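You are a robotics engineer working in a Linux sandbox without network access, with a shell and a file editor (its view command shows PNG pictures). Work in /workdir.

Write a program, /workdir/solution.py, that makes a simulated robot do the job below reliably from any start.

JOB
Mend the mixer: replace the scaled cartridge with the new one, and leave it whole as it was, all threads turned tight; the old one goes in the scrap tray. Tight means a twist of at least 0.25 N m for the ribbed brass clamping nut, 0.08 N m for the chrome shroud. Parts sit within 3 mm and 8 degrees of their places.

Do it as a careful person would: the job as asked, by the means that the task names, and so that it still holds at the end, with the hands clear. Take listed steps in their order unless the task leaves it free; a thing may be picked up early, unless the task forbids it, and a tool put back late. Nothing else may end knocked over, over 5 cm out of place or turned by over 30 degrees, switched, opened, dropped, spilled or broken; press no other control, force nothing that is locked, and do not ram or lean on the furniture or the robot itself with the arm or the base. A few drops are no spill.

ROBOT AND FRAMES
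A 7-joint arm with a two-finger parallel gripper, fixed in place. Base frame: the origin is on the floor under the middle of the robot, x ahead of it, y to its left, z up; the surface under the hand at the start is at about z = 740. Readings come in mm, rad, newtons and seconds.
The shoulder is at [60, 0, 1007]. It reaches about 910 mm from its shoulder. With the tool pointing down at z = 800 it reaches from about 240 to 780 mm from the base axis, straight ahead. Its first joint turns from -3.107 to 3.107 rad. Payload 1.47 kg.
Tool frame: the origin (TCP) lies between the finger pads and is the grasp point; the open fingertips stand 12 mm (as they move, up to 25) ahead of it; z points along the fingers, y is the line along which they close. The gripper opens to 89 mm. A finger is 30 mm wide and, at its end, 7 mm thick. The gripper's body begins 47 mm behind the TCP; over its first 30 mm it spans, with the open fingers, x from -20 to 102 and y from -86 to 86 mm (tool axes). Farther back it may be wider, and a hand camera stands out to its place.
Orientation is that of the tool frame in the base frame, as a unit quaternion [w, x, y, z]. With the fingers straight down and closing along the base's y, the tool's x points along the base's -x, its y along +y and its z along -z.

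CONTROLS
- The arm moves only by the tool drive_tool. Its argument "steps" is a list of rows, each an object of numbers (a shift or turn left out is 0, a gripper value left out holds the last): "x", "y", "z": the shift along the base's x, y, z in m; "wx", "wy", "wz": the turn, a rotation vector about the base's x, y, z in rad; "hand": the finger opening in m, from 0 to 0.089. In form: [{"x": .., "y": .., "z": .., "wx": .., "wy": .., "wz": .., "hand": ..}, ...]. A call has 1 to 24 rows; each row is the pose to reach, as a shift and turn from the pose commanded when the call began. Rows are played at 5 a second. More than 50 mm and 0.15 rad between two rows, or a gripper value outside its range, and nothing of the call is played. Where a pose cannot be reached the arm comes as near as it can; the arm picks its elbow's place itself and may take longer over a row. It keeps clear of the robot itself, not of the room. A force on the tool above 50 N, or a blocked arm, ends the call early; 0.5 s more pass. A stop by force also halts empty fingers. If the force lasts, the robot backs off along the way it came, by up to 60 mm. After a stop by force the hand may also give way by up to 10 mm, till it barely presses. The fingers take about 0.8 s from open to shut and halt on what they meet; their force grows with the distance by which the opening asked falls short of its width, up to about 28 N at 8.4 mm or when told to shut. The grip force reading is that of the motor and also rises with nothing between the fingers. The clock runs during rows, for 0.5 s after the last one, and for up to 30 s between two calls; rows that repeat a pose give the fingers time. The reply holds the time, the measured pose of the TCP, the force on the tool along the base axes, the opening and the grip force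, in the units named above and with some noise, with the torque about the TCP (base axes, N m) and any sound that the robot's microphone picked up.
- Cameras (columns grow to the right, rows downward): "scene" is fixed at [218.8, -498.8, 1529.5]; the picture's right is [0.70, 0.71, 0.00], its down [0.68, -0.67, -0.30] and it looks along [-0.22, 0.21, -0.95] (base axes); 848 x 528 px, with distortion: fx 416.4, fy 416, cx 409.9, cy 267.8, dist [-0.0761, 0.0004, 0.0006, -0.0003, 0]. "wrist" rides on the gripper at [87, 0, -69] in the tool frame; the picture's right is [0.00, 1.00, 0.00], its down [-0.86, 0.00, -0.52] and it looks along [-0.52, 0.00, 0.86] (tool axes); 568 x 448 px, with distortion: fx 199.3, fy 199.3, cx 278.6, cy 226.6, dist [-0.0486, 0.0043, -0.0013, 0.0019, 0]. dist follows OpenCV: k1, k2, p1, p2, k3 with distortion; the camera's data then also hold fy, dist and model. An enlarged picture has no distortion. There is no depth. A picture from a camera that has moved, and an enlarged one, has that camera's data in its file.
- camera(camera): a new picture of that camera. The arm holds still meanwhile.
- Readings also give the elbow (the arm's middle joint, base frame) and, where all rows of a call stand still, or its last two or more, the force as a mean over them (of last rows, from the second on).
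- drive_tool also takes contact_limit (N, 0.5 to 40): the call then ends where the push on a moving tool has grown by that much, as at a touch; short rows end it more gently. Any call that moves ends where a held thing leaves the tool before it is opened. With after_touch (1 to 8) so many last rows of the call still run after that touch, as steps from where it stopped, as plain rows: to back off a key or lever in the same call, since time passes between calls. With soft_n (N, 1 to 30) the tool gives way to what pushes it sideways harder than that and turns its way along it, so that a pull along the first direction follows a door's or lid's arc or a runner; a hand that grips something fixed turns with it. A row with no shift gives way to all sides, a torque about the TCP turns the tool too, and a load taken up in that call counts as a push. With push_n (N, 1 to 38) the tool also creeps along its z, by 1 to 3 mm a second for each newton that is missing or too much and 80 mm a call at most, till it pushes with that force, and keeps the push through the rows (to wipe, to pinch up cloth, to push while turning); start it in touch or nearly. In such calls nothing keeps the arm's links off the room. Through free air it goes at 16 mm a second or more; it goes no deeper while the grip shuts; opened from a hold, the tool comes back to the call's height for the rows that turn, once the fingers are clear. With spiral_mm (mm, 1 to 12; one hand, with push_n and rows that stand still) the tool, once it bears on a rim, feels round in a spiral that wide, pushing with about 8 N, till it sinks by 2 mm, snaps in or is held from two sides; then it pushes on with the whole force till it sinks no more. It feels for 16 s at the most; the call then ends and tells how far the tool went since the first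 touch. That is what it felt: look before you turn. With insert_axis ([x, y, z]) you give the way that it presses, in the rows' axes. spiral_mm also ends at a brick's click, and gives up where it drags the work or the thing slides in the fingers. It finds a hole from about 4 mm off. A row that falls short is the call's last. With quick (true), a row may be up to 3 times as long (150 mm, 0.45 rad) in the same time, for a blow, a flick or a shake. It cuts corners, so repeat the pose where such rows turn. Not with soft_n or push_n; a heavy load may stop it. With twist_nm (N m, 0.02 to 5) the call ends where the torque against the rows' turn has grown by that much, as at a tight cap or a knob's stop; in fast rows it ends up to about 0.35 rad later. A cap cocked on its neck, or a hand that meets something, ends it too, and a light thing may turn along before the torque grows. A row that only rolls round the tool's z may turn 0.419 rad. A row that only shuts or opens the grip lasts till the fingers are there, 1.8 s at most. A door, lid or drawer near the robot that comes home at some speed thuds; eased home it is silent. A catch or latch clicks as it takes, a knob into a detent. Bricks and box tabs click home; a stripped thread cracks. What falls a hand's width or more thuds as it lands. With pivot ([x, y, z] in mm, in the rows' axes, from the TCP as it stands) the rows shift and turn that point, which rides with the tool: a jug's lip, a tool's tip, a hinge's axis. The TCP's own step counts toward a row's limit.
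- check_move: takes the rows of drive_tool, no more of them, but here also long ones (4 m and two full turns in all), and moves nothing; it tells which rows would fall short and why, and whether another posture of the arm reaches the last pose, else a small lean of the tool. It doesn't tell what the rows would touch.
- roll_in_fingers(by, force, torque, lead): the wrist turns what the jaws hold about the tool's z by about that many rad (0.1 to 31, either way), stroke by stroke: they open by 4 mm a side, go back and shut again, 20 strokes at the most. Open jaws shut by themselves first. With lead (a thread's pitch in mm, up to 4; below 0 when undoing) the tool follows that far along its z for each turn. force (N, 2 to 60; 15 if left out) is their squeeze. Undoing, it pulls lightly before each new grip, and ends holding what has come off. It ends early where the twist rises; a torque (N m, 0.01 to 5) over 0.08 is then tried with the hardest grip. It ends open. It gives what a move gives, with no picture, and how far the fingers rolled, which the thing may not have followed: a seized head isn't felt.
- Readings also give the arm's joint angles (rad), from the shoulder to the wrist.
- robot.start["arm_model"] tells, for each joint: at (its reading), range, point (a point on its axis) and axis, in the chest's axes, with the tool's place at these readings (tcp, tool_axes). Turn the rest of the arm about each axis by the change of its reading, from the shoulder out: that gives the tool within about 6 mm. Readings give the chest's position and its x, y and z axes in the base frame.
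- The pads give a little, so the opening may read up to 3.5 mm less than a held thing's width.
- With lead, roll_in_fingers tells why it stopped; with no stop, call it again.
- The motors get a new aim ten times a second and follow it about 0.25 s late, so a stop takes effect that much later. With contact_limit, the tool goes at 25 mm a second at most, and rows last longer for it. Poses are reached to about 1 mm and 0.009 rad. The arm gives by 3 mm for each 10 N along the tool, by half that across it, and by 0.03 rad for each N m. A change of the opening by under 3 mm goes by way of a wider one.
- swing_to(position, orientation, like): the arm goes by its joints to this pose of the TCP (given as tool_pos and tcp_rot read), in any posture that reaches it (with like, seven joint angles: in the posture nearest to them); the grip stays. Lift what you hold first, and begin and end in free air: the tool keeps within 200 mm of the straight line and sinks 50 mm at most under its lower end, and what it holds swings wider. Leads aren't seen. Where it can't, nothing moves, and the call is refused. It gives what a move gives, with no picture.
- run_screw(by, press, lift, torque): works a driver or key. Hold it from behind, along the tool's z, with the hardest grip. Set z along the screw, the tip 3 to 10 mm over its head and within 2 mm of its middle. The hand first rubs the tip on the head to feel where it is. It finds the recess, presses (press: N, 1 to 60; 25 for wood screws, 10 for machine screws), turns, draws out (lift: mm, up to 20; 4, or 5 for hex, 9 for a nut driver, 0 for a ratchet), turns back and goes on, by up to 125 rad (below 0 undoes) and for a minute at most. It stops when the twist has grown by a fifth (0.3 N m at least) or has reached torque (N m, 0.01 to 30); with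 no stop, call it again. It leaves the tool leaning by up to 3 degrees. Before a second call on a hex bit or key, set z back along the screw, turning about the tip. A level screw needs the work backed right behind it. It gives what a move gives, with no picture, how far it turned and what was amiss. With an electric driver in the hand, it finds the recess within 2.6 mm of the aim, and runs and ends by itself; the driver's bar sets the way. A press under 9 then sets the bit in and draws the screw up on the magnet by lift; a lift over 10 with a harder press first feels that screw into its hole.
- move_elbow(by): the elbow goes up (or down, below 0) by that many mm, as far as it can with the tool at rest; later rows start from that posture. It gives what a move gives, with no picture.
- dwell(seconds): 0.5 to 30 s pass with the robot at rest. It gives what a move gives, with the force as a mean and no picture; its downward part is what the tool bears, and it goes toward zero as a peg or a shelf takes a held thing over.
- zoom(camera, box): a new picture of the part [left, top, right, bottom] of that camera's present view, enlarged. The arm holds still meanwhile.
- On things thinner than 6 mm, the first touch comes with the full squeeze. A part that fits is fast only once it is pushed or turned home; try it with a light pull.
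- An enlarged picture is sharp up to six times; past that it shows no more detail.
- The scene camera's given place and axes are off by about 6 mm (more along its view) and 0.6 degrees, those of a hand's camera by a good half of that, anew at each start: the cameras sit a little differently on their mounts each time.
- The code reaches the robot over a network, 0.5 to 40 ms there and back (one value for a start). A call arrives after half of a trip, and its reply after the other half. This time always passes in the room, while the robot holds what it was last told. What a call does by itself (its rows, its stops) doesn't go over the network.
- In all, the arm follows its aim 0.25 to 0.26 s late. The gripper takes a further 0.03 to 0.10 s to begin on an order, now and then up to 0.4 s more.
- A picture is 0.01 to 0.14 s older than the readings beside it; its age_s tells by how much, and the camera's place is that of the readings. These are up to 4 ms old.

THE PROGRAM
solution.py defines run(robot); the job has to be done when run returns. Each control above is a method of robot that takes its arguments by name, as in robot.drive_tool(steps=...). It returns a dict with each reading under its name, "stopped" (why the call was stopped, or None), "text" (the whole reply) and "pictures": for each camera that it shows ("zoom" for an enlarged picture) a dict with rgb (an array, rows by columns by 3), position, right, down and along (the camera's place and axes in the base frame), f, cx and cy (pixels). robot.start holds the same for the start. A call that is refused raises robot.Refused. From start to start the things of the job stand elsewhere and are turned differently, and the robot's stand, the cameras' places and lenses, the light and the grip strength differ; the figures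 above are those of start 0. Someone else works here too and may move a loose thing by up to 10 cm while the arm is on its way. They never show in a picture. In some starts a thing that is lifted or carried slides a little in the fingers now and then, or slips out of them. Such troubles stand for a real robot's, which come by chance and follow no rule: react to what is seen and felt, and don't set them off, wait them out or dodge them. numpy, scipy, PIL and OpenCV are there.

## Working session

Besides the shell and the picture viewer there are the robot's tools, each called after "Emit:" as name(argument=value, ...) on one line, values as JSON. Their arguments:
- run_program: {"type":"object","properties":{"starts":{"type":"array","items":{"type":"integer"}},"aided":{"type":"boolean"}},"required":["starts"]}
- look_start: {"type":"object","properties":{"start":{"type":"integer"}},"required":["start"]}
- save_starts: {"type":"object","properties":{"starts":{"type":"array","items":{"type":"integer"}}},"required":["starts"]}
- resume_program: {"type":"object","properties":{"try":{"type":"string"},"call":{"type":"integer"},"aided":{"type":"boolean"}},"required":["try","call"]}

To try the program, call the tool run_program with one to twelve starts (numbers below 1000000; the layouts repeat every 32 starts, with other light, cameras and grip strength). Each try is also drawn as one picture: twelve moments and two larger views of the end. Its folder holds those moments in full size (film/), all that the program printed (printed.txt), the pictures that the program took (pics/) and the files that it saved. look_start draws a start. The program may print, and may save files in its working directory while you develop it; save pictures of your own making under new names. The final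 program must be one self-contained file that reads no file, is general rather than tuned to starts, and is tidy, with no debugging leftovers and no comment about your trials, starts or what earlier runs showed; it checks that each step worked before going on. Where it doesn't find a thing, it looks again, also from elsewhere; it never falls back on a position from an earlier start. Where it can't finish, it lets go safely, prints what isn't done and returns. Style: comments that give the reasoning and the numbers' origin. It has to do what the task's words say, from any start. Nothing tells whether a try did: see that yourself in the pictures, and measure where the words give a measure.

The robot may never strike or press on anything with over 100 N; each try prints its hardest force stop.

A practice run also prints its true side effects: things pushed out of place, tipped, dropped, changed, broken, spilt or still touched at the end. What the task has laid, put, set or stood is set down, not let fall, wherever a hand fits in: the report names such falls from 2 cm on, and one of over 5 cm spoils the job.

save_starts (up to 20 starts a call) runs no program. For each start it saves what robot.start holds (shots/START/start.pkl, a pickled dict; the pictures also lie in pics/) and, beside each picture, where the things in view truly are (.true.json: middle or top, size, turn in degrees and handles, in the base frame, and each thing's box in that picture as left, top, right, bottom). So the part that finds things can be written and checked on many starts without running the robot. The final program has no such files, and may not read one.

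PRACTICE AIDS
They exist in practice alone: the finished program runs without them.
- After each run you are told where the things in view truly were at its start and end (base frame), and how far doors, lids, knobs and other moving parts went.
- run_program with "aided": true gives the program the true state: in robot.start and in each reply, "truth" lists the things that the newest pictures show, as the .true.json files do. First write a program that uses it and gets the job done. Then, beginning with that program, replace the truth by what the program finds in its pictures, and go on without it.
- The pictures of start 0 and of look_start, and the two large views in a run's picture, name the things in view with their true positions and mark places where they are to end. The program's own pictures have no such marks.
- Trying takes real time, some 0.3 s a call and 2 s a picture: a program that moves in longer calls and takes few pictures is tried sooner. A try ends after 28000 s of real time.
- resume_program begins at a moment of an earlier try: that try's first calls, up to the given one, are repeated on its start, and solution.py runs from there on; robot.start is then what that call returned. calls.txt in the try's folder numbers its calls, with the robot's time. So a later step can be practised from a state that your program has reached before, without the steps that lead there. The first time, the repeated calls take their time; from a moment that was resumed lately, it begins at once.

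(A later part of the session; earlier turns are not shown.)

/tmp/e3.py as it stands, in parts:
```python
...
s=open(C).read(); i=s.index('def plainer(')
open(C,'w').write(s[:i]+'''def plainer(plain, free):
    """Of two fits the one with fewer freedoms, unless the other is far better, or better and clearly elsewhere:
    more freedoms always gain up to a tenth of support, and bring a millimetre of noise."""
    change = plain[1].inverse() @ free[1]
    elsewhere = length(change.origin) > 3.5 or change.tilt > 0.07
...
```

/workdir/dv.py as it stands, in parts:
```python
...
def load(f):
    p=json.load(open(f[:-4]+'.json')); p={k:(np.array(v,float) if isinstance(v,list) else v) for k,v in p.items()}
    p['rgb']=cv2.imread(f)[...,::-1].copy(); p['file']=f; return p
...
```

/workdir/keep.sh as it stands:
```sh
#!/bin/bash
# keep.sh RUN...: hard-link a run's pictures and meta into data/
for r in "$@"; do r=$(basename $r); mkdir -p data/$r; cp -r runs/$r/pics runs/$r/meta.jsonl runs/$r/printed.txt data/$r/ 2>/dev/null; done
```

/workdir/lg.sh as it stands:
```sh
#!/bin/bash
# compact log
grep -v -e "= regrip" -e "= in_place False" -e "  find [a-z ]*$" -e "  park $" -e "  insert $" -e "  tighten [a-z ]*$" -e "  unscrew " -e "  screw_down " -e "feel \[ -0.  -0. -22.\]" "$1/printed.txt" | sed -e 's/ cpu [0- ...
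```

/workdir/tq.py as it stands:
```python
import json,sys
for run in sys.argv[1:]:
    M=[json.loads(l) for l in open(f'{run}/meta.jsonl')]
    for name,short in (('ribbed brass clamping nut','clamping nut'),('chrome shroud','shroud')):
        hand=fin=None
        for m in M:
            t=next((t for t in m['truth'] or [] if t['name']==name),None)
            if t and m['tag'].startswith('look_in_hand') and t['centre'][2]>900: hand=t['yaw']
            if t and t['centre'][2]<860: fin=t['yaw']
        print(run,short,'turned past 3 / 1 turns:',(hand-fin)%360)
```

Emit:
run_program(starts=[0,2,6,8,9,11,12,13], aided=true)

```text
start 0: the program ran to its end; ended at 901 s after 403 calls; force stops 0; side effects: none; picture: runs/028_start0/film.png
truly, at the start (base frame, mm): new cartridge middle [70.0, -549.0, 776.0], turned 177.0 degrees; chrome mixer lever middle [279.0, -515.0, 891.0], turned -180.0 degrees; chrome shroud middle [250.0, -515.0, 847.0], turned 180.0 degrees; scrap top [40.0, -417.0, 744.0], turned 69.0 degrees; scrap tray middle [40.0, -417.0, 757.0], turned 69.0 degrees
truly, at the end (base frame, mm): chrome mixer lever middle [279.0, -515.0, 891.0], turned 180.0 degrees; chrome shroud middle [250.0, -515.0, 847.0], turned -9.0 degrees; scaled cartridge middle [40.0, -417.0, 780.0], turned -127.0 degrees; scrap top [40.0, -417.0, 744.0], turned 69.0 degrees; scrap tray middle [40.0, -417.0, 757.0], turned 69.0 degrees
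-0.1  0.   0.1] 
 784.3 #353        turn -0.04 went -0.03 Tz 0.14 F [0.1 0.2 0.1] 
 785.4 #354        turn -0.04 went -0.04 Tz 0.13 F [0.  0.  0.2] 
 786.6 #355        turn -0.04 went -0.03 Tz 0.12 F [ 0.2 -0.1 -0.1] 
 787.7 #356        turn -0.04 went -0.02 Tz 0.50 F [-0.9 -0.3 -0.1] 
 787.7 #356      = tighten True cpu 0.0
 790.6 #358  put_on shroud False
 790.6 #358    find shroud
 791.5 #359        TEXT ['out of reach, approached as far as the arm can: row 1'] from [ 249.4 -515.1  929.4] at [ 249.3 -515.   929.2]
 791.5 #359        elbow -0.61 -> -0.61 tool moved [-0.1  0.1 -0.2]
 795.5 #362        TEXT ['out of reach, approached as far as the arm can: row 1'] from [ 250.8 -514.6  930.5] at [ 250.7 -514.6  930.6]
 795.5 #362        elbow -0.45 -> -0.45 tool moved [-0.1  0.   0.1]
 799.9 #364      = look_on_mixer shroud 0.73 [ 249.9 -515.   819.8] yaw 0.0 tilt 0.0 | err [-0.1  0.   0.2] ttilt 0 cpu 2.1
 799.9 #364    = in_place True cpu 0.0
 799.9 #364  put_on lever True
 799.9 #364    find lever
 809.7 #369      = look_on_table lever 0.69 [ 250.7 -366.8  740. ] yaw 27.6 tilt 0.0 | err [ 0.1 -0.6  0. ] ttilt 0 dyaw -0.4 cpu 12.6
 809.7 #369    = in_place False cpu 0.0
 831.4 #373    = pick op 43.7 tool [ 251.2 -366.8  765.5] tilt 0 roll 1.53 cpu 0.1
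 835.9 #374    insert 
 840.0 #377      = look_in_hand 0.60 grip [ 0.4  0.4 26.5] [ 248.6 -515.6  908.9] yaw 0.2 tilt 0.2 | err [-0.7  0.5 -0.2] ttilt 0 dyaw 0.2 cpu 0.7
 852.9 #386      feel [ -0.  -0. -18.] -> True went [-0.4 -0.2 -0.4] F [ 0.7  0.9 -0.7]
 856.1 #387      rest {'push_n': 10, 'spiral_mm': 3} went [ -0.2   0.4 -12.9] F [-1.4  2.1  4.5] stopped in row 3: it sank and bears again, or is held from two sides; the comman | clock: 856.1
 857.2 #388      rest {'push_n': 15} went [ 0.  -0.3 -0.1] F [-2.7  5.4 10.3]  | clock: 857.2
 857.2 #388    = insert [ 250.1 -515.   875.6] yaw 0.1 tilt 0.5 | err [-0.3  0.2 -0.4] ttilt 0 dyaw 0.1 cpu 0.8
 860.5 #390  put_on lever False
 860.5 #390    find lever
 868.0 #394      = look_on_mixer lever 0.66 [ 249.9 -515.2  875.3] yaw -0.9 tilt 1.1 | err [-0.8 -0.6  0.9] ttilt 3 dyaw -0.9 cpu 4.3
 868.0 #394    = in_place True cpu 0.0
 868.0 #394  scrap scaled cartridge True
 868.0 #394    find scaled cartridge
 884.0 #400      = look_on_table scaled cartridge 0.67 [  41.7 -417.8  744.2] yaw 143.0 tilt 0.4 | err [ 0.2  0.1 -0.3] ttilt 0 dyaw 0.0 cpu 9.5
 897.9 #402    = find_tray [  40.1 -415.9] true [40.0, -417.0, 744.0] cpu 1.6
The mixer is mended.
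 901.4 #403  end

start 2: the program ran to its end; ended at 842 s after 354 calls; force stops 0; side effects: none; picture: runs/028_start2/film.png
truly, at the start (base frame, mm): new cartridge middle [274.0, -606.0, 776.0], turned -1.0 degrees; chrome mixer lever middle [379.0, -515.0, 891.0], turned -180.0 degrees; chrome shroud middle [350.0, -515.0, 847.0], turned 180.0 degrees; scrap top [57.0, -535.0, 744.0], turned 175.0 degrees; scrap tray middle [57.0, -535.0, 757.0], turned 175.0 degrees
truly, at the end (base frame, mm): chrome mixer lever middle [379.0, -516.0, 891.0], turned 179.0 degrees; chrome shroud middle [350.0, -515.0, 847.0], turned -19.0 degrees; scaled cartridge middle [56.0, -534.0, 780.0], turned -135.0 degrees; scrap top [57.0, -535.0, 744.0], turned 175.0 degrees; scrap tray middle [57.0, -535.0, 757.0], turned 175.0 degrees
urn -2.50 went -1.68 Tz -0.15 F [ 0.8 -0.9  1. ] stopped in row 14: the torque grew by th
 721.1 #303      tighten shroud
 722.2 #304        turn -0.04 went -0.02 Tz 0.12 F [ 0.4 -0.  -0.1] 
 723.3 #305        turn -0.04 went -0.04 Tz 0.11 F [ 0.3 -0.2  0.6] 
 724.5 #306        turn -0.04 went -0.03 Tz 0.14 F [-0.4 -0.1  0.2] 
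 725.6 #307        turn -0.04 went -0.03 Tz 0.25 F [-0.3 -0.1 -0.3] 
 726.7 #308        turn -0.04 went -0.02 Tz 0.66 F [ 0.4 -0.3  0.1] 
 726.7 #308      = tighten True cpu 0.0
 729.8 #310  put_on shroud False
 729.8 #310    find shroud
 730.8 #311        TEXT ['out of reach, approached as far as the arm can: row 1'] from [ 349.6 -515.7  931.6] at [ 349.7 -515.6  931.4]
 730.8 #311        elbow -0.62 -> -0.46 tool moved [ 0.1  0.1 -0.2]
 738.5 #315      = look_on_mixer shroud 0.71 [ 350.  -515.1  820.4] yaw -0.1 tilt 0.0 | err [-0.  -0.1  0.8] ttilt 0 cpu 2.0
 738.5 #315    = in_place True cpu 0.0
 738.5 #315  put_on lever True
 738.5 #315    find lever
 748.1 #320      = look_on_table lever 0.66 [ 349.8 -365.1  740. ] yaw 39.2 tilt 0.0 | err [-0.1  0.  -0. ] ttilt 0 dyaw 0.2 cpu 11.0
 748.1 #320    = in_place False cpu 0.0
 770.8 #324    = pick op 43.8 tool [ 349.7 -364.9  765.6] tilt 0 roll -1.52 cpu 0.2
 775.3 #325    insert 
 779.5 #328      = look_in_hand 0.56 grip [-0.   0.2 26.6] [ 350.2 -514.6  909.9] yaw -0.1 tilt 0.1 | err [-0.2  0.3 -0.1] ttilt 0 dyaw -0.1 cpu 0.5
 792.9 #337      feel [ -0.   -0.  -17.2] -> True went [ -0.3  -0.1 -12.6] F [-1.1  0.4  0.4]
 794.0 #338      rest {'push_n': 15} went [ 0.  -0.2 -0.1] F [-3.4  3.4  9.5]  | clock: 794.0
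 794.0 #338    = insert [ 349.8 -515.5  875.5] yaw -0.1 tilt 0.3 | err [-0.6  0.5 -0.4] ttilt 0 dyaw -0.1 cpu 0.6
 797.3 #340  put_on lever False
 797.3 #340    find lever
 803.1 #344      = look_on_mixer lever 0.61 [ 349.5 -514.8  875.6] yaw -3.6 tilt 0.3 | err [-0.8 -0.5  0.5] ttilt 3 dyaw -2.6 cpu 3.8
 803.1 #344    = in_place True cpu 0.0
 803.1 #344  scrap scaled cartridge True
 803.1 #344    find scaled cartridge
 811.8 #347        TEXT ['out of reach, approached as far as the arm can: row 1'] from [  56.3 -534.6  860.3] at [  56.8 -534.6  860.2]
 811.8 #347        elbow -0.64 -> -0.32 tool moved [ 0.5  0.  -0.1]
 821.0 #351      = look_on_table scaled cartridge 0.56 [  56.6 -534.4  744.9] yaw 38.4 tilt 1.0 | err [ 2.1 -0.1  0.4] ttilt 0 dyaw -96.6 cpu 12.3
 837.7 #353    = find_tray [  55.9 -535.9] true [57.0, -535.0, 744.0] cpu 1.6
The mixer is mended.
 841.6 #354  end

start 6: the program ran to its end; ended at 866 s after 373 calls; force stops 0; side effects: none; picture: runs/028_start6/film.png
truly, at the start (base frame, mm): new cartridge middle [503.0, 351.0, 776.0], turned -87.0 degrees; chrome mixer lever middle [615.0, 380.0, 891.0], turned -90.0 degrees; chrome shroud middle [615.0, 350.0, 847.0], turned -90.0 degrees; scrap top [536.0, 145.0, 744.0], turned -123.0 degrees
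truly, at the end (base frame, mm): chrome mixer lever middle [615.0, 379.0, 891.0], turned -90.0 degrees; chrome shroud middle [615.0, 350.0, 847.0], turned 68.0 degrees; scaled cartridge middle [535.0, 145.0, 780.0], turned -15.0 degrees; scrap top [536.0, 145.0, 744.0], turned -123.0 degrees; scrap tray middle [536.0, 145.0, 757.0], turned -123.0 degrees
rn -0.04 went -0.03 Tz 0.18 F [ 0.9 -0.4  0.8] 
 749.0 #324        turn -0.04 went -0.03 Tz 0.11 F [ 2.2 -1.   0.1] 
 750.2 #325        turn -0.04 went -0.03 Tz 0.11 F [ 2.2 -1.1  0. ] 
 751.3 #326        turn -0.04 went -0.03 Tz 0.20 F [ 2.7 -1.3 -0.3] 
 752.4 #327        turn -0.04 went -0.02 Tz 0.35 F [ 3.1 -0.5  0.1] 
 752.4 #327      = tighten True cpu 0.0
 755.6 #329  put_on shroud False
 755.6 #329    find shroud
 763.0 #333      = look_on_mixer shroud 0.73 [614.7 350.3 819.6] yaw 90.0 tilt 0.0 | err [-0.3  0.3 -0. ] ttilt 0 cpu 1.9
 763.0 #333    = in_place True cpu 0.0
 763.0 #333  put_on lever True
 763.0 #333    find lever
 767.9 #335        TEXT ['out of reach, approached as far as the arm can: row 1'] from [445.5 429.4 924.3] at [445.7 429.5 924.6]
 767.9 #335        elbow 0.46 -> 0.46 tool moved [0.2 0.1 0.3]
 773.6 #339      = look_on_table lever 0.67 [444.2 433.3 740. ] yaw 139.4 tilt 0.0 | err [ 0.5 -1.1  0. ] ttilt 0 dyaw 1.4 cpu 11.3
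 773.6 #339    = in_place False cpu 0.0
 792.5 #342    = pick op 43.5 tool [444.4 433.8 765. ] tilt 0 roll 1.57 cpu 0.1
 797.0 #343    insert 
 801.6 #346      = look_in_hand 0.63 grip [ 0.1  0.  25.1] [615.1 349.8 911.2] yaw 89.2 tilt 0.1 | err [ 0.5 -0.6  0.2] ttilt 0 dyaw 0.2 cpu 0.5
 814.1 #355      feel [ -0.   -0.  -18.1] -> True went [-0.5 -0.3 -1.6] F [ 0.1 -0.5 -1.8]
 821.8 #356      rest {'push_n': 10, 'spiral_mm': 3} went [ -0.4  -0.6 -11.2] F [-1.  -1.7  5.5] stopped in row 3: it sank and bears again, or is held from two sides; the comman | clock: 821.8
 822.9 #357      rest {'push_n': 15} went [ 0.4  0.2 -0.1] F [-2.9 -1.9  8.7]  | clock: 822.9
 822.9 #357    = insert [615.7 349.9 876.2] yaw 90.7 tilt 1.9 | err [-0.  -0.9 -0.2] ttilt 2 dyaw -0.3 cpu 0.7
 825.7 #359  put_on lever False
 825.7 #359    find lever
 833.3 #363      = look_on_mixer lever 0.64 [614.5 349.7 875.4] yaw 87.6 tilt 0.3 | err [ 0.8 -0.7  0.3] ttilt 3 dyaw -2.4 cpu 3.8
 833.3 #363    = in_place True cpu 0.0
 833.3 #363  scrap scaled cartridge True
 833.3 #363    find scaled cartridge
 840.5 #366        TEXT ['out of reach, approached as far as the arm can: row 1'] from [534.6 144.6 859.5] at [534.7 144.8 859.5]
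 840.5 #366        elbow 0.46 -> 0.46 tool moved [0.1 0.2 0. ]
 849.6 #370      = look_on_table scaled cartridge 0.66 [535.8 146.2 744.5] yaw -104.8 tilt 0.4 | err [ 0.4 -0.5  0. ] ttilt 0 dyaw 0.2 cpu 9.0
 862.9 #372    = find_tray [536.9 143.1] true [536.0, 145.0, 744.0] cpu 1.6
The mixer is mended.
 866.4 #373  end

start 8: the program ran to its end; ended at 888 s after 389 calls; force stops 0; side effects: none; picture: runs/028_start8/film.png
truly, at the start (base frame, mm): new cartridge middle [448.0, -436.0, 776.0], turned 141.0 degrees; chrome mixer lever middle [562.0, -308.0, 891.0], turned -135.0 degrees; chrome shroud middle [541.0, -329.0, 847.0], turned -135.0 degrees; scrap top [443.0, -613.0, 744.0], turned -138.0 degrees
truly, at the end (base frame, mm): chrome mixer lever middle [561.0, -308.0, 891.0], turned -135.0 degrees; chrome shroud middle [541.0, -329.0, 847.0], turned 25.0 degrees; scaled cartridge middle [443.0, -615.0, 780.0], turned -67.0 degrees; scrap top [443.0, -613.0, 744.0], turned -138.0 degrees; scrap tray middle [443.0, -613.0, 757.0], turned -138.0 degrees
 2.9  3.1] 
 767.3 #337      turn -2.50 went -1.70 Tz -0.09 F [1.5 0.5 1.5] stopped in row 14: the torque grew by th
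 767.3 #337      tighten shroud
 768.4 #338        turn -0.04 went -0.02 Tz 0.12 F [0.6 0.1 0.3] 
 769.6 #339        turn -0.04 went -0.03 Tz 0.12 F [-2.4  2.   1.1] 
 770.7 #340        turn -0.04 went -0.03 Tz 0.14 F [ 0.4 -0.2  0.2] 
 771.9 #341        turn -0.04 went -0.03 Tz 0.14 F [ 0.1 -0.2  0.2] 
 773.0 #342        turn -0.04 went -0.02 Tz 0.45 F [-0.7 -0.3 -0. ] 
 773.0 #342      = tighten True cpu 0.0
 775.9 #344  put_on shroud False
 775.9 #344    find shroud
 783.4 #348      = look_on_mixer shroud 0.71 [ 540.9 -328.8  819.9] yaw 45.1 tilt 0.0 | err [-0.1  0.2  0.3] ttilt 0 cpu 2.1
 783.4 #348    = in_place True cpu 0.0
 783.4 #348  put_on lever True
 783.4 #348    find lever
 793.2 #353      = look_on_table lever 0.62 [ 435.  -224.2  740. ] yaw 59.5 tilt 0.0 | err [ 0.5 -0.6  0. ] ttilt 0 dyaw 0.5 cpu 10.9
 793.2 #353    = in_place False cpu 0.0
 814.2 #358    = pick op 43.6 tool [ 434.7 -224.4  766.3] tilt 0 roll 1.65 cpu 0.1
 818.8 #359    insert 
 822.9 #362      = look_in_hand 0.60 grip [ 3.8  0.4 26.2] [ 536.8 -332.5  910.4] yaw 44.3 tilt 6.3 | err [-2.7 -2.3  0.2] ttilt 4 dyaw -0.7 cpu 0.5
 834.1 #370      feel [-0. -0. -8.] -> True went [-0.8 -1.4 -2.9] F [-1.5  0.3  0.7]
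 839.0 #371      rest {'push_n': 10, 'spiral_mm': 3} went [ -3.3  -0.9 -15.6] F [-1.5 -0.2  4.7] stopped in row 3: it sank and bears again, or is held from two sides; the comman | clock: 839.0
 840.2 #372      rest {'push_n': 15} went [ 0.1  0.  -0.1] F [-5.2  2.7 10.1]  | clock: 840.2
 840.2 #372    = insert [ 538.2 -331.1  877.1] yaw 44.7 tilt 0.7 | err [-2.4 -2.8 -0.2] ttilt 2 dyaw -1.3 cpu 0.6
 843.5 #374  put_on lever False
 843.5 #374    find lever
 850.8 #378      = look_on_mixer lever 0.67 [ 541.1 -328.4  876.3] yaw 43.6 tilt 0.5 | err [ 0.7 -0.8  1.6] ttilt 3 dyaw -1.4 cpu 3.8
 850.8 #378    = in_place True cpu 0.0
 850.8 #378  scrap scaled cartridge True
 850.8 #378    find scaled cartridge
 855.7 #379        TEXT ['out of reach, approached as far as the arm can: row 1'] from [ 542.3 -328.3  947.3] at [ 542.  -328.9  947.5]
 855.7 #379        elbow 0.57 -> 0.26 tool moved [-0.3 -0.6  0.2]
 869.1 #386      = look_on_table scaled cartridge 0.64 [ 444.2 -614.9  744.6] yaw -161.7 tilt 0.8 | err [0.  0.1 0.1] ttilt 0 dyaw -4.7 cpu 10.4
 883.9 #388    = find_tray [ 442.1 -613.6] true [443.0, -613.0, 744.0] cpu 1.6
The mixer is mended.
 888.4 #389  end

start 9: the program ran to its end; ended at 885 s after 383 calls; force stops 0; side effects: none; picture: runs/028_start9/film.png
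truly, at the start (base frame, mm): new cartridge middle [408.0, 191.0, 776.0], turned 164.0 degrees; chrome mixer lever middle [565.0, 379.0, 891.0], turned -90.0 degrees; chrome shroud middle [565.0, 350.0, 847.0], turned -90.0 degrees; scrap top [664.0, 61.0, 744.0], turned -118.0 degrees
truly, at the end (base frame, mm): chrome mixer lever middle [565.0, 380.0, 891.0], turned -89.0 degrees; chrome shroud middle [565.0, 350.0, 847.0], turned 88.0 degrees; scaled cartridge middle [666.0, 58.0, 780.0], turned -29.0 degrees; scrap top [664.0, 61.0, 744.0], turned -118.0 degrees; scrap tray middle [664.0, 61.0, 757.0], turned -118.0 degrees
5.3 #334    find shroud
 766.4 #335        TEXT ['out of reach, approached as far as the arm can: row 1'] from [563.9 347.9 929.4] at [563.7 348.1 929.2]
 766.4 #335        elbow -0.63 -> -0.48 tool moved [-0.2  0.2 -0.2]
 774.2 #339      = look_on_mixer shroud 0.71 [564.8 350.3 819.6] yaw 90.1 tilt 0.0 | err [-0.2  0.3 -0. ] ttilt 0 cpu 2.1
 774.2 #339    = in_place True cpu 0.0
 774.2 #339  put_on lever True
 774.2 #339    find lever
 784.0 #344      = look_on_table lever 0.66 [415.3 349.3 740. ] yaw 135.1 tilt 0.0 | err [0.  0.5 0. ] ttilt 0 dyaw 0.1 cpu 10.9
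 784.0 #344    = in_place False cpu 0.0
 805.3 #347      feel SHORT [ -0.3  -0.6 -84.1] went [  1.7  -1.6 -86.4] | clock: 805.3 / tool_pos: [417.3, 348.3, 763.5] / tcp_rot: [-0.002, 0.383, 0.924, 0.001] / ft_force: [-1.0, -0.6, -0.4] / mean force: [0.28, -0.02, -0.23] / ft_torque: [0.03, 0.01, 0.0] / opening: 58.7 / finger_force: 0.1 / joint angles: [0.588, 0.433, 0.185, 2.128, -0.133, 0.593, -1.491] / elbow: [194.6, 103.7, 1250.
 810.6 #351    = pick op 43.4 tool [415.5 349.8 766.7] tilt 0 roll -1.49 cpu 0.1
 815.1 #352    insert 
 819.5 #355      = look_in_hand 0.67 grip [-0.3 -0.1 28.1] [564.1 349.8 906.8] yaw 90.3 tilt 0.1 | err [-0.1 -0.6 -1.2] ttilt 0 dyaw -0.7 cpu 0.5
 833.4 #365      feel [ -0.   -0.  -17.7] -> True went [-0.5  0.1 -0.5] F [-0.7 -0.8 -0.6]
 837.4 #366      rest {'push_n': 10, 'spiral_mm': 3} went [ -0.8  -1.2 -13.5] F [-1.7 -1.1  4.8] stopped in row 3: it sank and bears again, or is held from two sides; the comman | clock: 837.4
 838.6 #367      rest {'push_n': 15} went [ 0.2  0.2 -0.1] F [-4.5 -3.   9.4]  | clock: 838.6
 838.6 #367    = insert [564.9 350.7 874.6] yaw 89.9 tilt 0.5 | err [-0.1 -0.8 -1.3] ttilt 0 dyaw -0.1 cpu 0.6
 841.9 #369  put_on lever False
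 841.9 #369    find lever
 847.6 #373      = look_on_mixer lever 0.67 [564.3 350.6 875.1] yaw 89.7 tilt 1.0 | err [-0.5 -1.1  0.6] ttilt 3 dyaw -1.3 cpu 4.1
 847.6 #373    = in_place True cpu 0.0
 847.6 #373  scrap scaled cartridge True
 847.6 #373    find scaled cartridge
 856.7 #376        TEXT ['out of reach, approached as far as the arm can: row 1'] from [665.4  57.8 858.5] at [665.5  58.2 858.6]
 856.7 #376        elbow -0.53 -> -0.36 tool moved [0.1 0.4 0.1]
 866.0 #380      = look_on_table scaled cartridge 0.72 [665.9  58.9 744. ] yaw -118.5 tilt 0.5 | err [-0.5 -0.3 -0.5] ttilt 0 dyaw 0.5 cpu 10.3
 880.6 #382    = find_tray [663.9  62.4] true [664.0, 61.0, 744.0] cpu 1.5
The mixer is mended.
 884.7 #383  end

start 11: the program ran to its end; ended at 814 s after 354 calls; force stops 0; side effects: none; picture: runs/028_start11/film.png
truly, at the start (base frame, mm): new cartridge middle [450.0, 135.0, 776.0], turned 45.0 degrees; chrome mixer lever middle [565.0, 329.0, 891.0], turned -90.0 degrees; chrome shroud middle [565.0, 300.0, 847.0], turned -90.0 degrees; scrap top [620.0, 11.0, 744.0], turned -77.0 degrees; scrap tray middle [620.0, 11.0, 757.0], turned -77.0 degrees
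truly, at the end (base frame, mm): chrome mixer lever middle [566.0, 329.0, 891.0], turned -91.0 degrees; chrome shroud middle [565.0, 300.0, 847.0], turned 66.0 degrees; scaled cartridge middle [621.0, 11.0, 780.0], turned 166.0 degrees; scrap top [620.0, 11.0, 744.0], turned -77.0 degrees; scrap tray middle [620.0, 11.0, 757.0], turned -77.0 degrees
n -0.04 went -0.03 Tz 0.14 F [ 0.2  0.2 -0.3] 
 697.6 #304        turn -0.04 went -0.03 Tz 0.08 F [ 0.4 -0.1  0.1] 
 698.7 #305        turn -0.04 went -0.03 Tz 0.12 F [-0.1  0.   0.1] 
 699.9 #306        turn -0.04 went -0.03 Tz 0.24 F [-0.2 -0.3 -0.2] 
 701.0 #307        turn -0.04 went -0.03 Tz 0.22 F [-0.6 -2.7  0.1] 
 701.0 #307      = tighten True cpu 0.0
 703.8 #309  put_on shroud False
 703.8 #309    find shroud
 705.0 #310        TEXT ['out of reach, approached as far as the arm can: row 1'] from [564.7 300.6 930.5] at [564.5 300.3 930.3]
 705.0 #310        elbow -0.52 -> -0.16 tool moved [-0.2 -0.3 -0.2]
 712.6 #314      = look_on_mixer shroud 0.71 [565. 300. 820.] yaw 90.0 tilt 0.0 | err [-0.  -0.   0.3] ttilt 0 cpu 2.1
 712.6 #314    = in_place True cpu 0.0
 712.6 #314  put_on lever True
 712.6 #314    find lever
 722.4 #319      = look_on_table lever 0.65 [416.6 299.  740. ] yaw 130.2 tilt 0.0 | err [ 0.1 -0.2  0. ] ttilt 0 dyaw 0.2 cpu 10.3
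 722.4 #319    = in_place False cpu 0.0
 744.8 #323    = pick op 43.6 tool [416.7 299.1 765.9] tilt 0 roll -1.39 cpu 0.1
 749.3 #324    insert 
 750.2 #325      TEXT ['out of reach, approached as far as the arm can: row 1'] from [416.2 299.4 854. ] at [416.1 299.3 853.9]
 750.2 #325      elbow 0.47 -> 0.47 tool moved [-0.1 -0.1 -0.1]
 752.8 #327      TEXT ['out of reach, approached as far as the arm can: row 1'] from [416.4 300.  936.7] at [416.3 299.9 936.5]
 752.8 #327      elbow 0.48 -> 0.48 tool moved [-0.1 -0.1 -0.2]
 755.1 #329      = look_in_hand 0.61 grip [-0.  -0.1 26.6] [565.5 299.8 910. ] yaw 90.2 tilt 0.3 | err [-0.7 -0.5 -1.1] ttilt 0 dyaw 0.2 cpu 0.5
 768.6 #338      feel [ -0.   -0.  -16.2] -> True went [ -0.1   0.  -11.8] F [-0.1  0.6  1.2]
 769.7 #339      rest {'push_n': 15} went [ 0.1  0.1 -0.1] F [-4.9 -2.8  9.9]  | clock: 769.7
 769.7 #339    = insert [565.7 300.1 875.3] yaw 90.2 tilt 0.4 | err [ 0.4 -0.3 -0.7] ttilt 0 dyaw 0.2 cpu 0.6
 773.0 #341  put_on lever False
 773.0 #341    find lever
 778.8 #345      = look_on_mixer lever 0.64 [565.  299.7 875.2] yaw 86.5 tilt 0.4 | err [ 0.7 -0.6  0. ] ttilt 3 dyaw -2.5 cpu 4.3
 778.8 #345    = in_place True cpu 0.0
 778.8 #345  scrap scaled cartridge True
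 778.8 #345    find scaled cartridge
 796.2 #351      = look_on_table scaled cartridge 0.70 [620.1   9.7 744.3] yaw 75.0 tilt 0.3 | err [-0.4  0.4 -0.2] ttilt 0 dyaw -1.0 cpu 9.1
 809.7 #353    = find_tray [619.   12.2] true [620.0, 11.0, 744.0] cpu 1.5
The mixer is mended.
 813.7 #354  end

start 12: the program ran to its end; ended at 993 s after 428 calls; force stops 0; side effects: none; picture: runs/028_start12/film.png
truly, at the start (base frame, mm): new cartridge middle [187.0, -487.0, 776.0], turned 89.0 degrees; chrome mixer lever middle [429.0, -515.0, 891.0], turned -180.0 degrees; chrome shroud middle [400.0, -515.0, 847.0], turned 180.0 degrees; scrap top [140.0, -601.0, 744.0], turned -26.0 degrees
truly, at the end (base frame, mm): chrome mixer lever middle [430.0, -515.0, 891.0], turned -179.0 degrees; chrome shroud middle [400.0, -515.0, 847.0], turned -20.0 degrees; scaled cartridge middle [142.0, -598.0, 780.0], turned -149.0 degrees; scrap top [140.0, -601.0, 744.0], turned -26.0 degrees; scrap tray middle [140.0, -601.0, 757.0], turned -26.0 degrees
  turn -2.50 went -1.67 Tz -0.13 F [1.2 0.4 0.1] stopped in row 14: the torque grew by th
 877.3 #377      tighten shroud
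 878.5 #378        turn -0.04 went -0.02 Tz 0.14 F [ 0.3 -0.3 -0.1] 
 879.6 #379        turn -0.04 went -0.04 Tz 0.15 F [-1.4  2.3  0.8] 
 880.7 #380        turn -0.04 went -0.03 Tz 0.12 F [-1.9  2.5  0.7] 
 881.8 #381        turn -0.04 went -0.04 Tz 0.13 F [-0.3  0.6  0.3] 
 882.9 #382        turn -0.04 went -0.02 Tz 0.48 F [-0.6  1.9  0.3] 
 882.9 #382      = tighten True cpu 0.0
 885.8 #384  put_on shroud False
 885.8 #384    find shroud
 886.8 #385        TEXT ['out of reach, approached as far as the arm can: row 1'] from [ 401.3 -516.2  931.5] at [ 401.4 -516.1  931.4]
 886.8 #385        elbow -0.57 -> -0.39 tool moved [ 0.1  0.1 -0.1]
 894.5 #389      = look_on_mixer shroud 0.70 [ 400.1 -515.2  819.8] yaw -0.2 tilt 0.0 | err [ 0.1 -0.2  0.2] ttilt 0 cpu 1.8
 894.5 #389    = in_place True cpu 0.0
 894.5 #389  put_on lever True
 894.5 #389    find lever
 903.9 #394      = look_on_table lever 0.64 [ 403.7 -366.3  740. ] yaw 42.8 tilt 0.0 | err [-0.3 -0.8  0. ] ttilt 0 dyaw -0.2 cpu 9.9
 903.9 #394    = in_place False cpu 0.0
 925.8 #398    = pick op 43.8 tool [ 403.9 -366.1  765.4] tilt 0 roll -1.44 cpu 0.1
 930.4 #399    insert 
 934.5 #402      = look_in_hand 0.63 grip [-0.3 -0.1 27.2] [ 400.  -514.7  908.7] yaw -0.3 tilt 0.4 | err [-1.4  0.1 -1.5] ttilt 0 dyaw -0.3 cpu 0.5
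 946.8 #410      feel [ -0.   -0.  -16.4] -> True went [ -0.6  -0.4 -12.6] F [-0.9  0.2 -0.1]
 947.9 #411      rest {'push_n': 15} went [ 0.3 -0.5 -0.1] F [-2.8  3.8  9.4]  | clock: 947.9
 947.9 #411    = insert [ 400.1 -515.7  874.7] yaw -0.2 tilt 0.1 | err [-1.3 -0.7 -1.4] ttilt 0 dyaw -0.2 cpu 0.6
 951.2 #413  put_on lever False
 951.2 #413    find lever
 956.8 #417      = look_on_mixer lever 0.67 [ 400.4 -514.8  875.2] yaw -0.9 tilt 1.5 | err [-1.4 -0.2  0.9] ttilt 3 dyaw -1.9 cpu 3.5
 956.8 #417    = in_place True cpu 0.0
 956.8 #417  scrap scaled cartridge True
 956.8 #417    find scaled cartridge
 965.0 #420        TEXT ['out of reach, approached as far as the arm can: row 1'] from [ 143.5 -598.8  859.2] at [ 143.4 -598.7  859.4]
 965.0 #420        elbow -0.51 -> -0.33 tool moved [-0.1  0.1  0.2]
 974.1 #424      = look_on_table scaled cartridge 0.67 [ 143.1 -598.7  743.8] yaw 122.8 tilt 0.6 | err [-0.   0.4 -0.7] ttilt 0 dyaw 1.8 cpu 10.9
 989.4 #426    = find_tray [ 140.  -601.1] true [140.0, -601.0, 744.0] cpu 1.5
The mixer is mended.
 993.4 #427  end

start 13: the program ran to its end; ended at 1946 s after 750 calls; force stops 0; side effects: none; picture: runs/028_start13/film.png
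truly, at the start (base frame, mm): new cartridge middle [113.0, -646.0, 776.0], turned 81.0 degrees; chrome mixer lever middle [279.0, -615.0, 891.0], turned -180.0 degrees; chrome shroud middle [250.0, -615.0, 847.0], turned 180.0 degrees; scrap top [-17.0, -651.0, 744.0], turned -173.0 degrees
truly, at the end (base frame, mm): new cartridge middle [250.0, -614.0, 856.0], turned 180.0 degrees; chrome mixer lever middle [277.0, -455.0, 756.0], turned -158.0 degrees; chrome shroud middle [250.0, -615.0, 847.0], turned -24.0 degrees; scaled cartridge middle [-21.0, -649.0, 780.0], turned -110.0 degrees; scrap top [-19.0, -651.0, 744.0], turned -174.0 degrees; scrap tray middle [-19.0, -651.0, 757.0], turned -174.0 degrees
#722        TEXT ['out of reach, approached as far as the arm can: row 1'] from [ 249.9 -465.1  860.1] at [ 250.1 -465.1  860.4]
1870.9 #722        elbow -0.46 -> -0.14 tool moved [0.2 0.  0.3]
1880.6 #725      = look_on_table lever 0.64 [ 249.6 -465.3  740. ] yaw -158.1 tilt 0.0 | err [ 0. -1.  0.] ttilt 0 dyaw -0.1 cpu 10.2
1880.6 #725    = in_place False cpu 0.0
1892.3 #726      TEXT ['out of reach, approached as far as the arm can: row 1'] from [ 248.3 -463.8  859.3] at [ 248.4 -464.2  859.7]
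1892.3 #726      elbow -1.29 -> -0.59 tool moved [ 0.1 -0.4  0.4]
1894.7 #728      TEXT ['out of reach, approached as far as the arm can: row 1'] from [ 247.1 -462.   923.9] at [ 247.2 -462.1  923.8]
1894.7 #728      elbow -0.60 -> -0.30 tool moved [ 0.1 -0.1 -0.1]
1904.1 #731      TEXT ['out of reach, approached as far as the arm can: row 1'] from [ 251.2 -466.   923.1] at [ 251.1 -466.1  923.1]
1904.1 #731      elbow -0.47 -> -0.47 tool moved [-0.1 -0.1  0. ]
1912.5 #735    = pick op 43.1 tool [ 249.8 -464.8  766.4] tilt 0 roll -1.87 cpu 0.2
1917.0 #736    insert 
1918.3 #737      TEXT ['out of reach, approached as far as the arm can: row 1'] from [ 249.8 -464.1  854.2] at [ 250.  -464.2  854.4]
1918.3 #737      elbow -0.52 -> -0.21 tool moved [ 0.2 -0.1  0.2]
1920.9 #739      TEXT ['out of reach, approached as far as the arm can: row 1'] from [ 250.5 -465.   936.8] at [ 250.4 -465.   936.6]
1920.9 #739      elbow -0.50 -> -0.50 tool moved [-0.1  0.  -0.2]
1924.0 #740      TEXT ['out of reach, approached as far as the arm can: row 13 (row 13: joint 6 at its end (1 is at the shoulder); short by 6.0 mm and 0.105 rad)'] from [ 250.4 -465.   936.6] at [ 251.7 -516.3  937.1]
1925.0 #741      TEXT ['out of reach, approached as far as the arm can: row 2 (row 2: joint 6 at its end (1 is at the shoulder); short by 6.0 mm and 0.105 rad)'] from [ 251.7 -516.3  937.1] at [ 251.1 -519.   938.5]
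lever: the arm fell short
1925.0 #741  free_hand 
1927.1 #742    park 
1930.2 #743        TEXT ['out of reach, approached as far as the arm can: row 1'] from [ 251.1 -519.1  938.1] at [ 251.  -518.9  938.1]
1930.2 #743        elbow -0.77 -> -0.78 tool moved [-0.1  0.2  0. ]
1940.9 #746        feel [ -0.  -0. -22.] -> True went [  0.3  -0.4 -11.1] F [-1.1  0.7  0.2]
1944.0 #748      = set_down [ 249.5 -465.5  766.4] tilt 0 cpu 0.2
1945.3 #749  free_hand 
Stopped: it did not work in fourteen goes. Not done: fit the lever; check that the scaled cartridge is in the tray.
1946.5 #750  end
```

```bash
cd /workdir; ./keep.sh runs/028_*; for r in runs/028_*; do echo == $r; grep -e SLIP -e heard -e "^[a-z]" -e "feel SHORT" -e "(row" -e "spiral" $r/printed.txt | sed -e 's/  */ /g' | cut -c1-200 | head -14; done; python3 tq.py data/028_*
```

```text
== runs/028_start0
 408.7 #169 rest {'push_n': 10, 'spiral_mm': 3} went [ -1.9 1.1 -19.5] F [-0.3 1.2 6.3] stopped in row 3: it sank and bears again, or is held from two sides; the comman | clock: 408.7
 533.2 #226 rest {'push_n': 10, 'spiral_mm': 3} went [-1.5 0.5 -7.3] F [-0.1 1.8 6. ] stopped in row 3: it sank and bears again, or is held from two sides; the comman | clock: 533.2
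 856.1 #387 rest {'push_n': 10, 'spiral_mm': 3} went [ -0.2 0.4 -12.9] F [-1.4 2.1 4.5] stopped in row 3: it sank and bears again, or is held from two sides; the comman | clock: 856.1
== runs/028_start11
== runs/028_start12
 262.4 #115 feel SHORT [ -0.1 -0.2 -42.2] went [ 0.3 -2.8 -44.1] | clock: 262.4 / tool_pos: [400.4, -517.7, 877.6] / tcp_rot: [0.001, 0.958, 0.287, 0.001] / ft_force: [0.1, 0.2, 0.3] / mean force: [-0
 307.0 #134 SLIP scaled cartridge from [ 399.5 -516. 971.5] at [ 156.5 -535.7 962.8] mixer [ 400. -515.1] stopped in row 13: the held thing left the tool; the commanded pose is now the measured one
 307.0 #134 TEXT ['heard: thud'] from [ 399.5 -516. 971.5] at [ 156.5 -535.7 962.8]
scaled cartridge: the part slipped out of the fingers
 382.7 #157 feel SHORT [ 0. 0. 88.] went [-2.2 -2.3 88.9] | clock: 382.7 / tool_pos: [244.5, -540.1, 889.7] / tcp_rot: [0.001, 0.814, -0.581, -0.003] / ft_force: [0.5, 0.2, -0.5] / mean force: [0.17, 
 624.1 #258 rest {'push_n': 10, 'spiral_mm': 3} went [ 0.3 0.3 -5.4] F [ 0.2 -0.9 6.7] stopped in row 3: it sank and bears again, or is held from two sides; the comman | clock: 624.1
 824.5 #354 rest {'push_n': 10, 'spiral_mm': 3} went [ 1.3 1.4 -40.5] F [-1.1 0.4 5.5] stopped in row 3: it sank and bears again, or is held from two sides; the comman | clock: 824.5
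 824.5 #354 SLIP None from [ 400.8 -514.7 869.3] at [ 400.8 -514.7 869.3] mixer [ 400. -515.1] stopped in row 3: it sank and bears again, or is held from two sides; the commanded pose is now the measu
shroud: drive_tool was refused: row 2 steps farther than a row can; nothing moved
== runs/028_start13
 151.9 #64 SLIP stop ring from [ 409.8 -463.7 934.8] at [ 408.5 -465.3 853.6] mixer [ 250. -615.] stopped in row 6: the held thing left the tool; the commanded pose is now the measured one
 151.9 #64 TEXT ['heard: thud'] from [ 409.8 -463.7 934.8] at [ 408.5 -465.3 853.6]
stop ring: the part slipped out of the fingers
 552.4 #233 rest {'push_n': 10, 'spiral_mm': 3} went [-0.2 0.5 -7.1] F [-0.9 1.8 5.8] stopped in row 3: it sank and bears again, or is held from two sides; the comman | clock: 552.4
 729.0 #312 rest {'push_n': 10, 'spiral_mm': 3} went [ -1.2 0.3 -40.8] F [-0.5 0.3 4. ] stopped in row 3: it sank and bears again, or is held from two sides; the comman | clock: 729.0
 815.2 #347 SLIP lever from [ 248.2 -468.3 937.4] at [ 252.7 -611.8 935. ] mixer [ 250. -615.] stopped in row 9: the held thing left the tool; the commanded pose is now the measured one
lever: the part slipped out of the fingers
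 875.3 #365 SLIP lever from [ 91.8 -667.8 779.4] at [ 108.5 -661.9 852.2] mixer [ 250. -615.] stopped in row 18: the held thing left the tool; the commanded pose is now the measured one
lever: the part slipped out of the fingers
 954.5 #390 TEXT ['out of reach, approached as far as the arm can: row 1 (row 1: joint 5, 7 at its end (1 is at the shoulder); short by 17.0 mm and 0.017 rad)'] from [ 449.8 -389.3 949.5] at [ 449.8 -
lever: the arm fell short
 984.9 #402 TEXT ['out of reach, approached as far as the arm can: row 16 (row 16: joint 7 at its end (1 is at the shoulder); short by 1.0 mm and 0.122 rad)'] from [ 445.2 -380.3 854.9] at [ 458.3 -39
 985.6 #403 TEXT ['out of reach, approached as far as the arm can: row 1 (row 1: joint 7 at its end (1 is at the shoulder); short by 1.0 mm and 0.087 rad)'] from [ 458.3 -393. 856.9] at [ 458. -393.1 
1172.2 #465 TEXT ['out of reach, approached as far as the arm can: row 10 (row 10: joint 6 at its end (1 is at the shoulder); short by 9.0 mm and 0.122 rad)'] from [ 125.1 -497.1 937.2] at [ 161.9 -54
== runs/028_start2
== runs/028_start6
 821.8 #356 rest {'push_n': 10, 'spiral_mm': 3} went [ -0.4 -0.6 -11.2] F [-1. -1.7 5.5] stopped in row 3: it sank and bears again, or is held from two sides; the comman | clock: 821.8
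== runs/028_start8
 158.1 #65 feel SHORT [ -1.2 -1. -77.9] went [ -3. -0.2 -80.4] | clock: 158.1 / tool_pos: [560.2, -150.8, 774.8] / tcp_rot: [0.0, 0.803, 0.596, 0.001] / ft_force: [-0.3, -0.1, 1.9] / mean force: [0.12
 414.4 #174 rest {'push_n': 10, 'spiral_mm': 3} went [ -0.9 1.3 -20.9] F [-1. 1.4 3.8] stopped in row 3: it sank and bears again, or is held from two sides; the comman | clock: 414.4
 535.7 #232 rest {'push_n': 10, 'spiral_mm': 3} went [ 0.1 -1.5 -8.1] F [-0.9 0.2 6. ] stopped in row 3: it sank and bears again, or is held from two sides; the comman | clock: 535.7
 739.3 #327 rest {'push_n': 10, 'spiral_mm': 3} went [ -2.3 -0.7 -41. ] F [-0.7 0. 5.5] stopped in row 3: it sank and bears again, or is held from two sides; the comman | clock: 739.3
 839.0 #371 rest {'push_n': 10, 'spiral_mm': 3} went [ -3.3 -0.9 -15.6] F [-1.5 -0.2 4.7] stopped in row 3: it sank and bears again, or is held from two sides; the comman | clock: 839.0
== runs/028_start9
 279.3 #120 feel SHORT [ 1. 1. -77.7] went [ 1.3 4. -80.9] | clock: 279.3 / tool_pos: [495.5, 113.3, 774.2] / tcp_rot: [0.0, 0.79, -0.614, -0.001] / ft_force: [0.2, -0.9, 0.0] / mean force: [0.22, -0.
 412.6 #168 rest {'push_n': 10, 'spiral_mm': 3} went [ -2.3 -0.3 -22. ] F [-0.5 -0.6 5.9] stopped in row 3: it sank and bears again, or is held from two sides; the comman | clock: 412.6
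 517.0 #216 feel SHORT [ -0.8 0.4 -77.3] went [ -3.1 2.2 -78. ] | clock: 517.0 / tool_pos: [333.2, 272.3, 770.6] / tcp_rot: [0.0, 0.795, 0.607, 0.002] / ft_force: [-0.1, 0.5, 0.2] / mean force: [0.23,
 724.0 #313 rest {'push_n': 10, 'spiral_mm': 3} went [ -1.6 0. -40.5] F [-0.1 -0.9 4.1] stopped in row 3: it sank and bears again, or is held from two sides; the comman | clock: 724.0
 805.3 #347 feel SHORT [ -0.3 -0.6 -84.1] went [ 1.7 -1.6 -86.4] | clock: 805.3 / tool_pos: [417.3, 348.3, 763.5] / tcp_rot: [-0.002, 0.383, 0.924, 0.001] / ft_force: [-1.0, -0.6, -0.4] / mean force: 
 837.4 #366 rest {'push_n': 10, 'spiral_mm': 3} went [ -0.8 -1.2 -13.5] F [-1.7 -1.1 4.8] stopped in row 3: it sank and bears again, or is held from two sides; the comman | clock: 837.4
data/028_start0 clamping nut turned past 3 / 1 turns: 12.0
data/028_start0 shroud turned past 3 / 1 turns: 181.0
data/028_start11 clamping nut turned past 3 / 1 turns: 14.0
data/028_start11 shroud turned past 3 / 1 turns: 182.0
data/028_start12 clamping nut turned past 3 / 1 turns: 13.0
data/028_start12 shroud turned past 3 / 1 turns: 181.0
data/028_start13 clamping nut turned past 3 / 1 turns: 14.0
data/028_start13 shroud turned past 3 / 1 turns: 182.0
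data/028_start2 clamping nut turned past 3 / 1 turns: 13.0
data/028_start2 shroud turned past 3 / 1 turns: 182.0
data/028_start6 clamping nut turned past 3 / 1 turns: 13.0
data/028_start6 shroud turned past 3 / 1 turns: 180.0
data/028_start8 clamping nut turned past 3 / 1 turns: 14.0
data/028_start8 shroud turned past 3 / 1 turns: 183.0
data/028_start9 clamping nut turned past 3 / 1 turns: 14.0
data/028_start9 shroud turned past 3 / 1 turns: 181.0
```

```bash
cd /workdir && ./lg.sh runs/028_start13 220 | grep -v "row 1'\]" | sed -n '/put_on lever True/,$p' | head -40; python3 - <<'E'
import pickle,glob
f=glob.glob('shots/*/start.pkl')[0]; s=pickle.load(open(f,'rb')); 
m=s['arm_model']
for j in (m['joints'] if 'joints' in m else m): print(j)
print({k:v for k,v in m.items() if k!='joints'})
E
```

```text
 777.1 #336 put_on lever True
 787.0 #341 = look_on_table lever 0.67 [248.9 -466.9 740.] yaw 22.2 tilt 0.0 | err [-0.7 -1.1 0.] ttilt 0 dyaw 0.2
 806.6 #344 = pick op 43.1 tool [248.8 -466.8 764.9] tilt 0 roll 1.49
 815.2 #347 SLIP lever from [248.2 -468.3 937.4] at [252.7 -611.8 935.] mixer [250. -615.] stopped in row 9: the held thing left the tool; the commanded pose is now the measured one
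lever: the part slipped out of the fingers
 815.2 #347 free_hand 
 819.7 #350 put_on lever False
 830.4 #356 = candidates [array([89., -661.])]
 848.1 #361 = look_on_table lever 0.62 [86.5 -663.9 769.3] yaw -120.4 tilt 180.0 | err [0. -0.6 1.3] ttilt 176 dyaw -0.4
 871.3 #364 = pick op 44.0 tool [91.8 -667.8 779.4] tilt 15 roll -0.87
 875.3 #365 SLIP lever from [91.8 -667.8 779.4] at [108.5 -661.9 852.2] mixer [250. -615.] stopped in row 18: the held thing left the tool; the commanded pose is now the measured one
lever: the part slipped out of the fingers
 875.3 #365 free_hand 
 879.8 #368 put_on lever False
 892.5 #374 = candidates [array([104., -670.]), array([24., -686.])]
 914.6 #378 = look_on_table lever 0.60 [101.7 -672.5 769.3] yaw -131.9 tilt 180.0 | err [-0.4 1.3 1.3] ttilt 176 dyaw -3.9
 939.0 #384 = pick op 44.3 tool [104.7 -674.6 778.3] tilt 10 roll -0.70
 943.6 #386 = look_in_hand 0.60 grip [-5.6 0.3 15.4] [108.8 -661.5 852.4] yaw -130.1 tilt 178.6 | err [-3.3 3.4 -3.7] ttilt 176 dyaw -2.1
 953.8 #389 elbow -0.50 -> -0.50 tool moved [0. 0. -0.1]
 954.5 #390 TEXT ['out of reach, approached as far as the arm can: row 1 (row 1: joint 5, 7 at its end (1 is at the shoulder); short by 17.0 mm and 0.017 rad)'] from [449.8 -389.3 949.5] at [449.8 -389.3 949.5]
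lever: the arm fell short
 954.5 #390 free_hand 
 958.4 #392 elbow -0.50 -> -0.50 tool moved [0. 0. -0.3]
 971.8 #398 = set_down [451.8 -386.6 778.3] tilt 63
 973.0 #399 put_on lever False
 974.1 #400 elbow -1.25 -> -1.02 tool moved [0.2 0. 0.2]
 984.9 #402 TEXT ['out of reach, approached as far as the arm can: row 16 (row 16: joint 7 at its end (1 is at the shoulder); short by 1.0 mm and 0.122 rad)'] from [445.2 -380.3 854.9] at [458.3 -393. 856.9]
 985.6 #403 TEXT ['out of reach, approached as far as the arm can: row 1 (row 1: joint 7 at its end (1 is at the shoulder); short by 1.0 mm and 0.087 rad)'] from [458.3 -393. 856.9] at [458. -393.1 857.4]
 986.6 #405 elbow -1.79 -> -1.79 tool moved [-0.1 0. 0.]
 993.9 #408 = look_on_table lever 0.45 [456.8 -390.9 761.8] yaw -135.0 tilt 90.0 | err [1.1 0.8 0.2] ttilt 90 dyaw 3.0
1006.2 #409 elbow -1.86 -> -0.54 tool moved [0.2 0.5 1.1]
1010.2 #412 elbow -0.78 -> -0.61 tool moved [0. 0. -0.2]
1019.4 #416 = candidates [array([469., -402.])]
1034.3 #420 = look_on_table lever 0.54 [456.7 -390.2 761.8] yaw -139.0 tilt 90.0 | err [-1.2 2.2 0.2] ttilt 90 dyaw -1.0
1048.3 #421 elbow -0.51 -> -0.21 tool moved [0.1 0.4 -0.3]
1053.6 #424 elbow -0.74 -> -0.74 tool moved [0.2 -0.1 0.]
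1059.2 #427 elbow -0.77 -> -0.77 tool moved [0. 0. 0.]
1063.7 #429 = candidates [array([467., -402.]), array([474., -656.])]
1071.0 #430 elbow -0.80 -> -0.80 tool moved [0. -0.1 0.]
1076.0 #433 elbow -0.47 -> -0.14 tool moved [-0.2 -0.4 0.5]
at
range
point
axis
slides
tcp
tool_axes
{'at': [-0.69412, -0.31189, 0.43319, 1.97292, 0.13003, 1.45421, 2.84646], 'range': [[-3.05433, 3.05433], [-2.02458, 2.05949], [-3.05433, 3.05433], [-0.05236, 3.15905], [-3.05433, 3.05433], [-1.65806, 3.10669], [-3.05433, 3.05433]], 'point': [[60.0, 0.0, 0.0], [60.0, 0.0, 0.0], [-9.1, 57.5, 278.9], [39.9, 45.4, 293.5], [376.8, -46.4, 330.0], [376.8, -46.4, 330.0], [449.6, -68.4, 233.0]], 'axis': [[0.0, 0.0, 1.0], [0.6397, 0.7686, 0.0], [-0.2358, 0.1963, 0.9518], [0.2736, 0.9532, -0.1288], [0.9504, -0.2885, -0.1163], [0.2905, 0.9569, 0.0], [-0.0001, 0.0, -1.0]], 'slides': [False, False, False, False, False, False, False], 'tcp': [449.6, -68.4, 83.2], 'tool_axes': [[-1.0, -0.0005, 0.0001], [-0.0005, 1.0, 0.0], [-0.0001, 0.0, -1.0]]}
```

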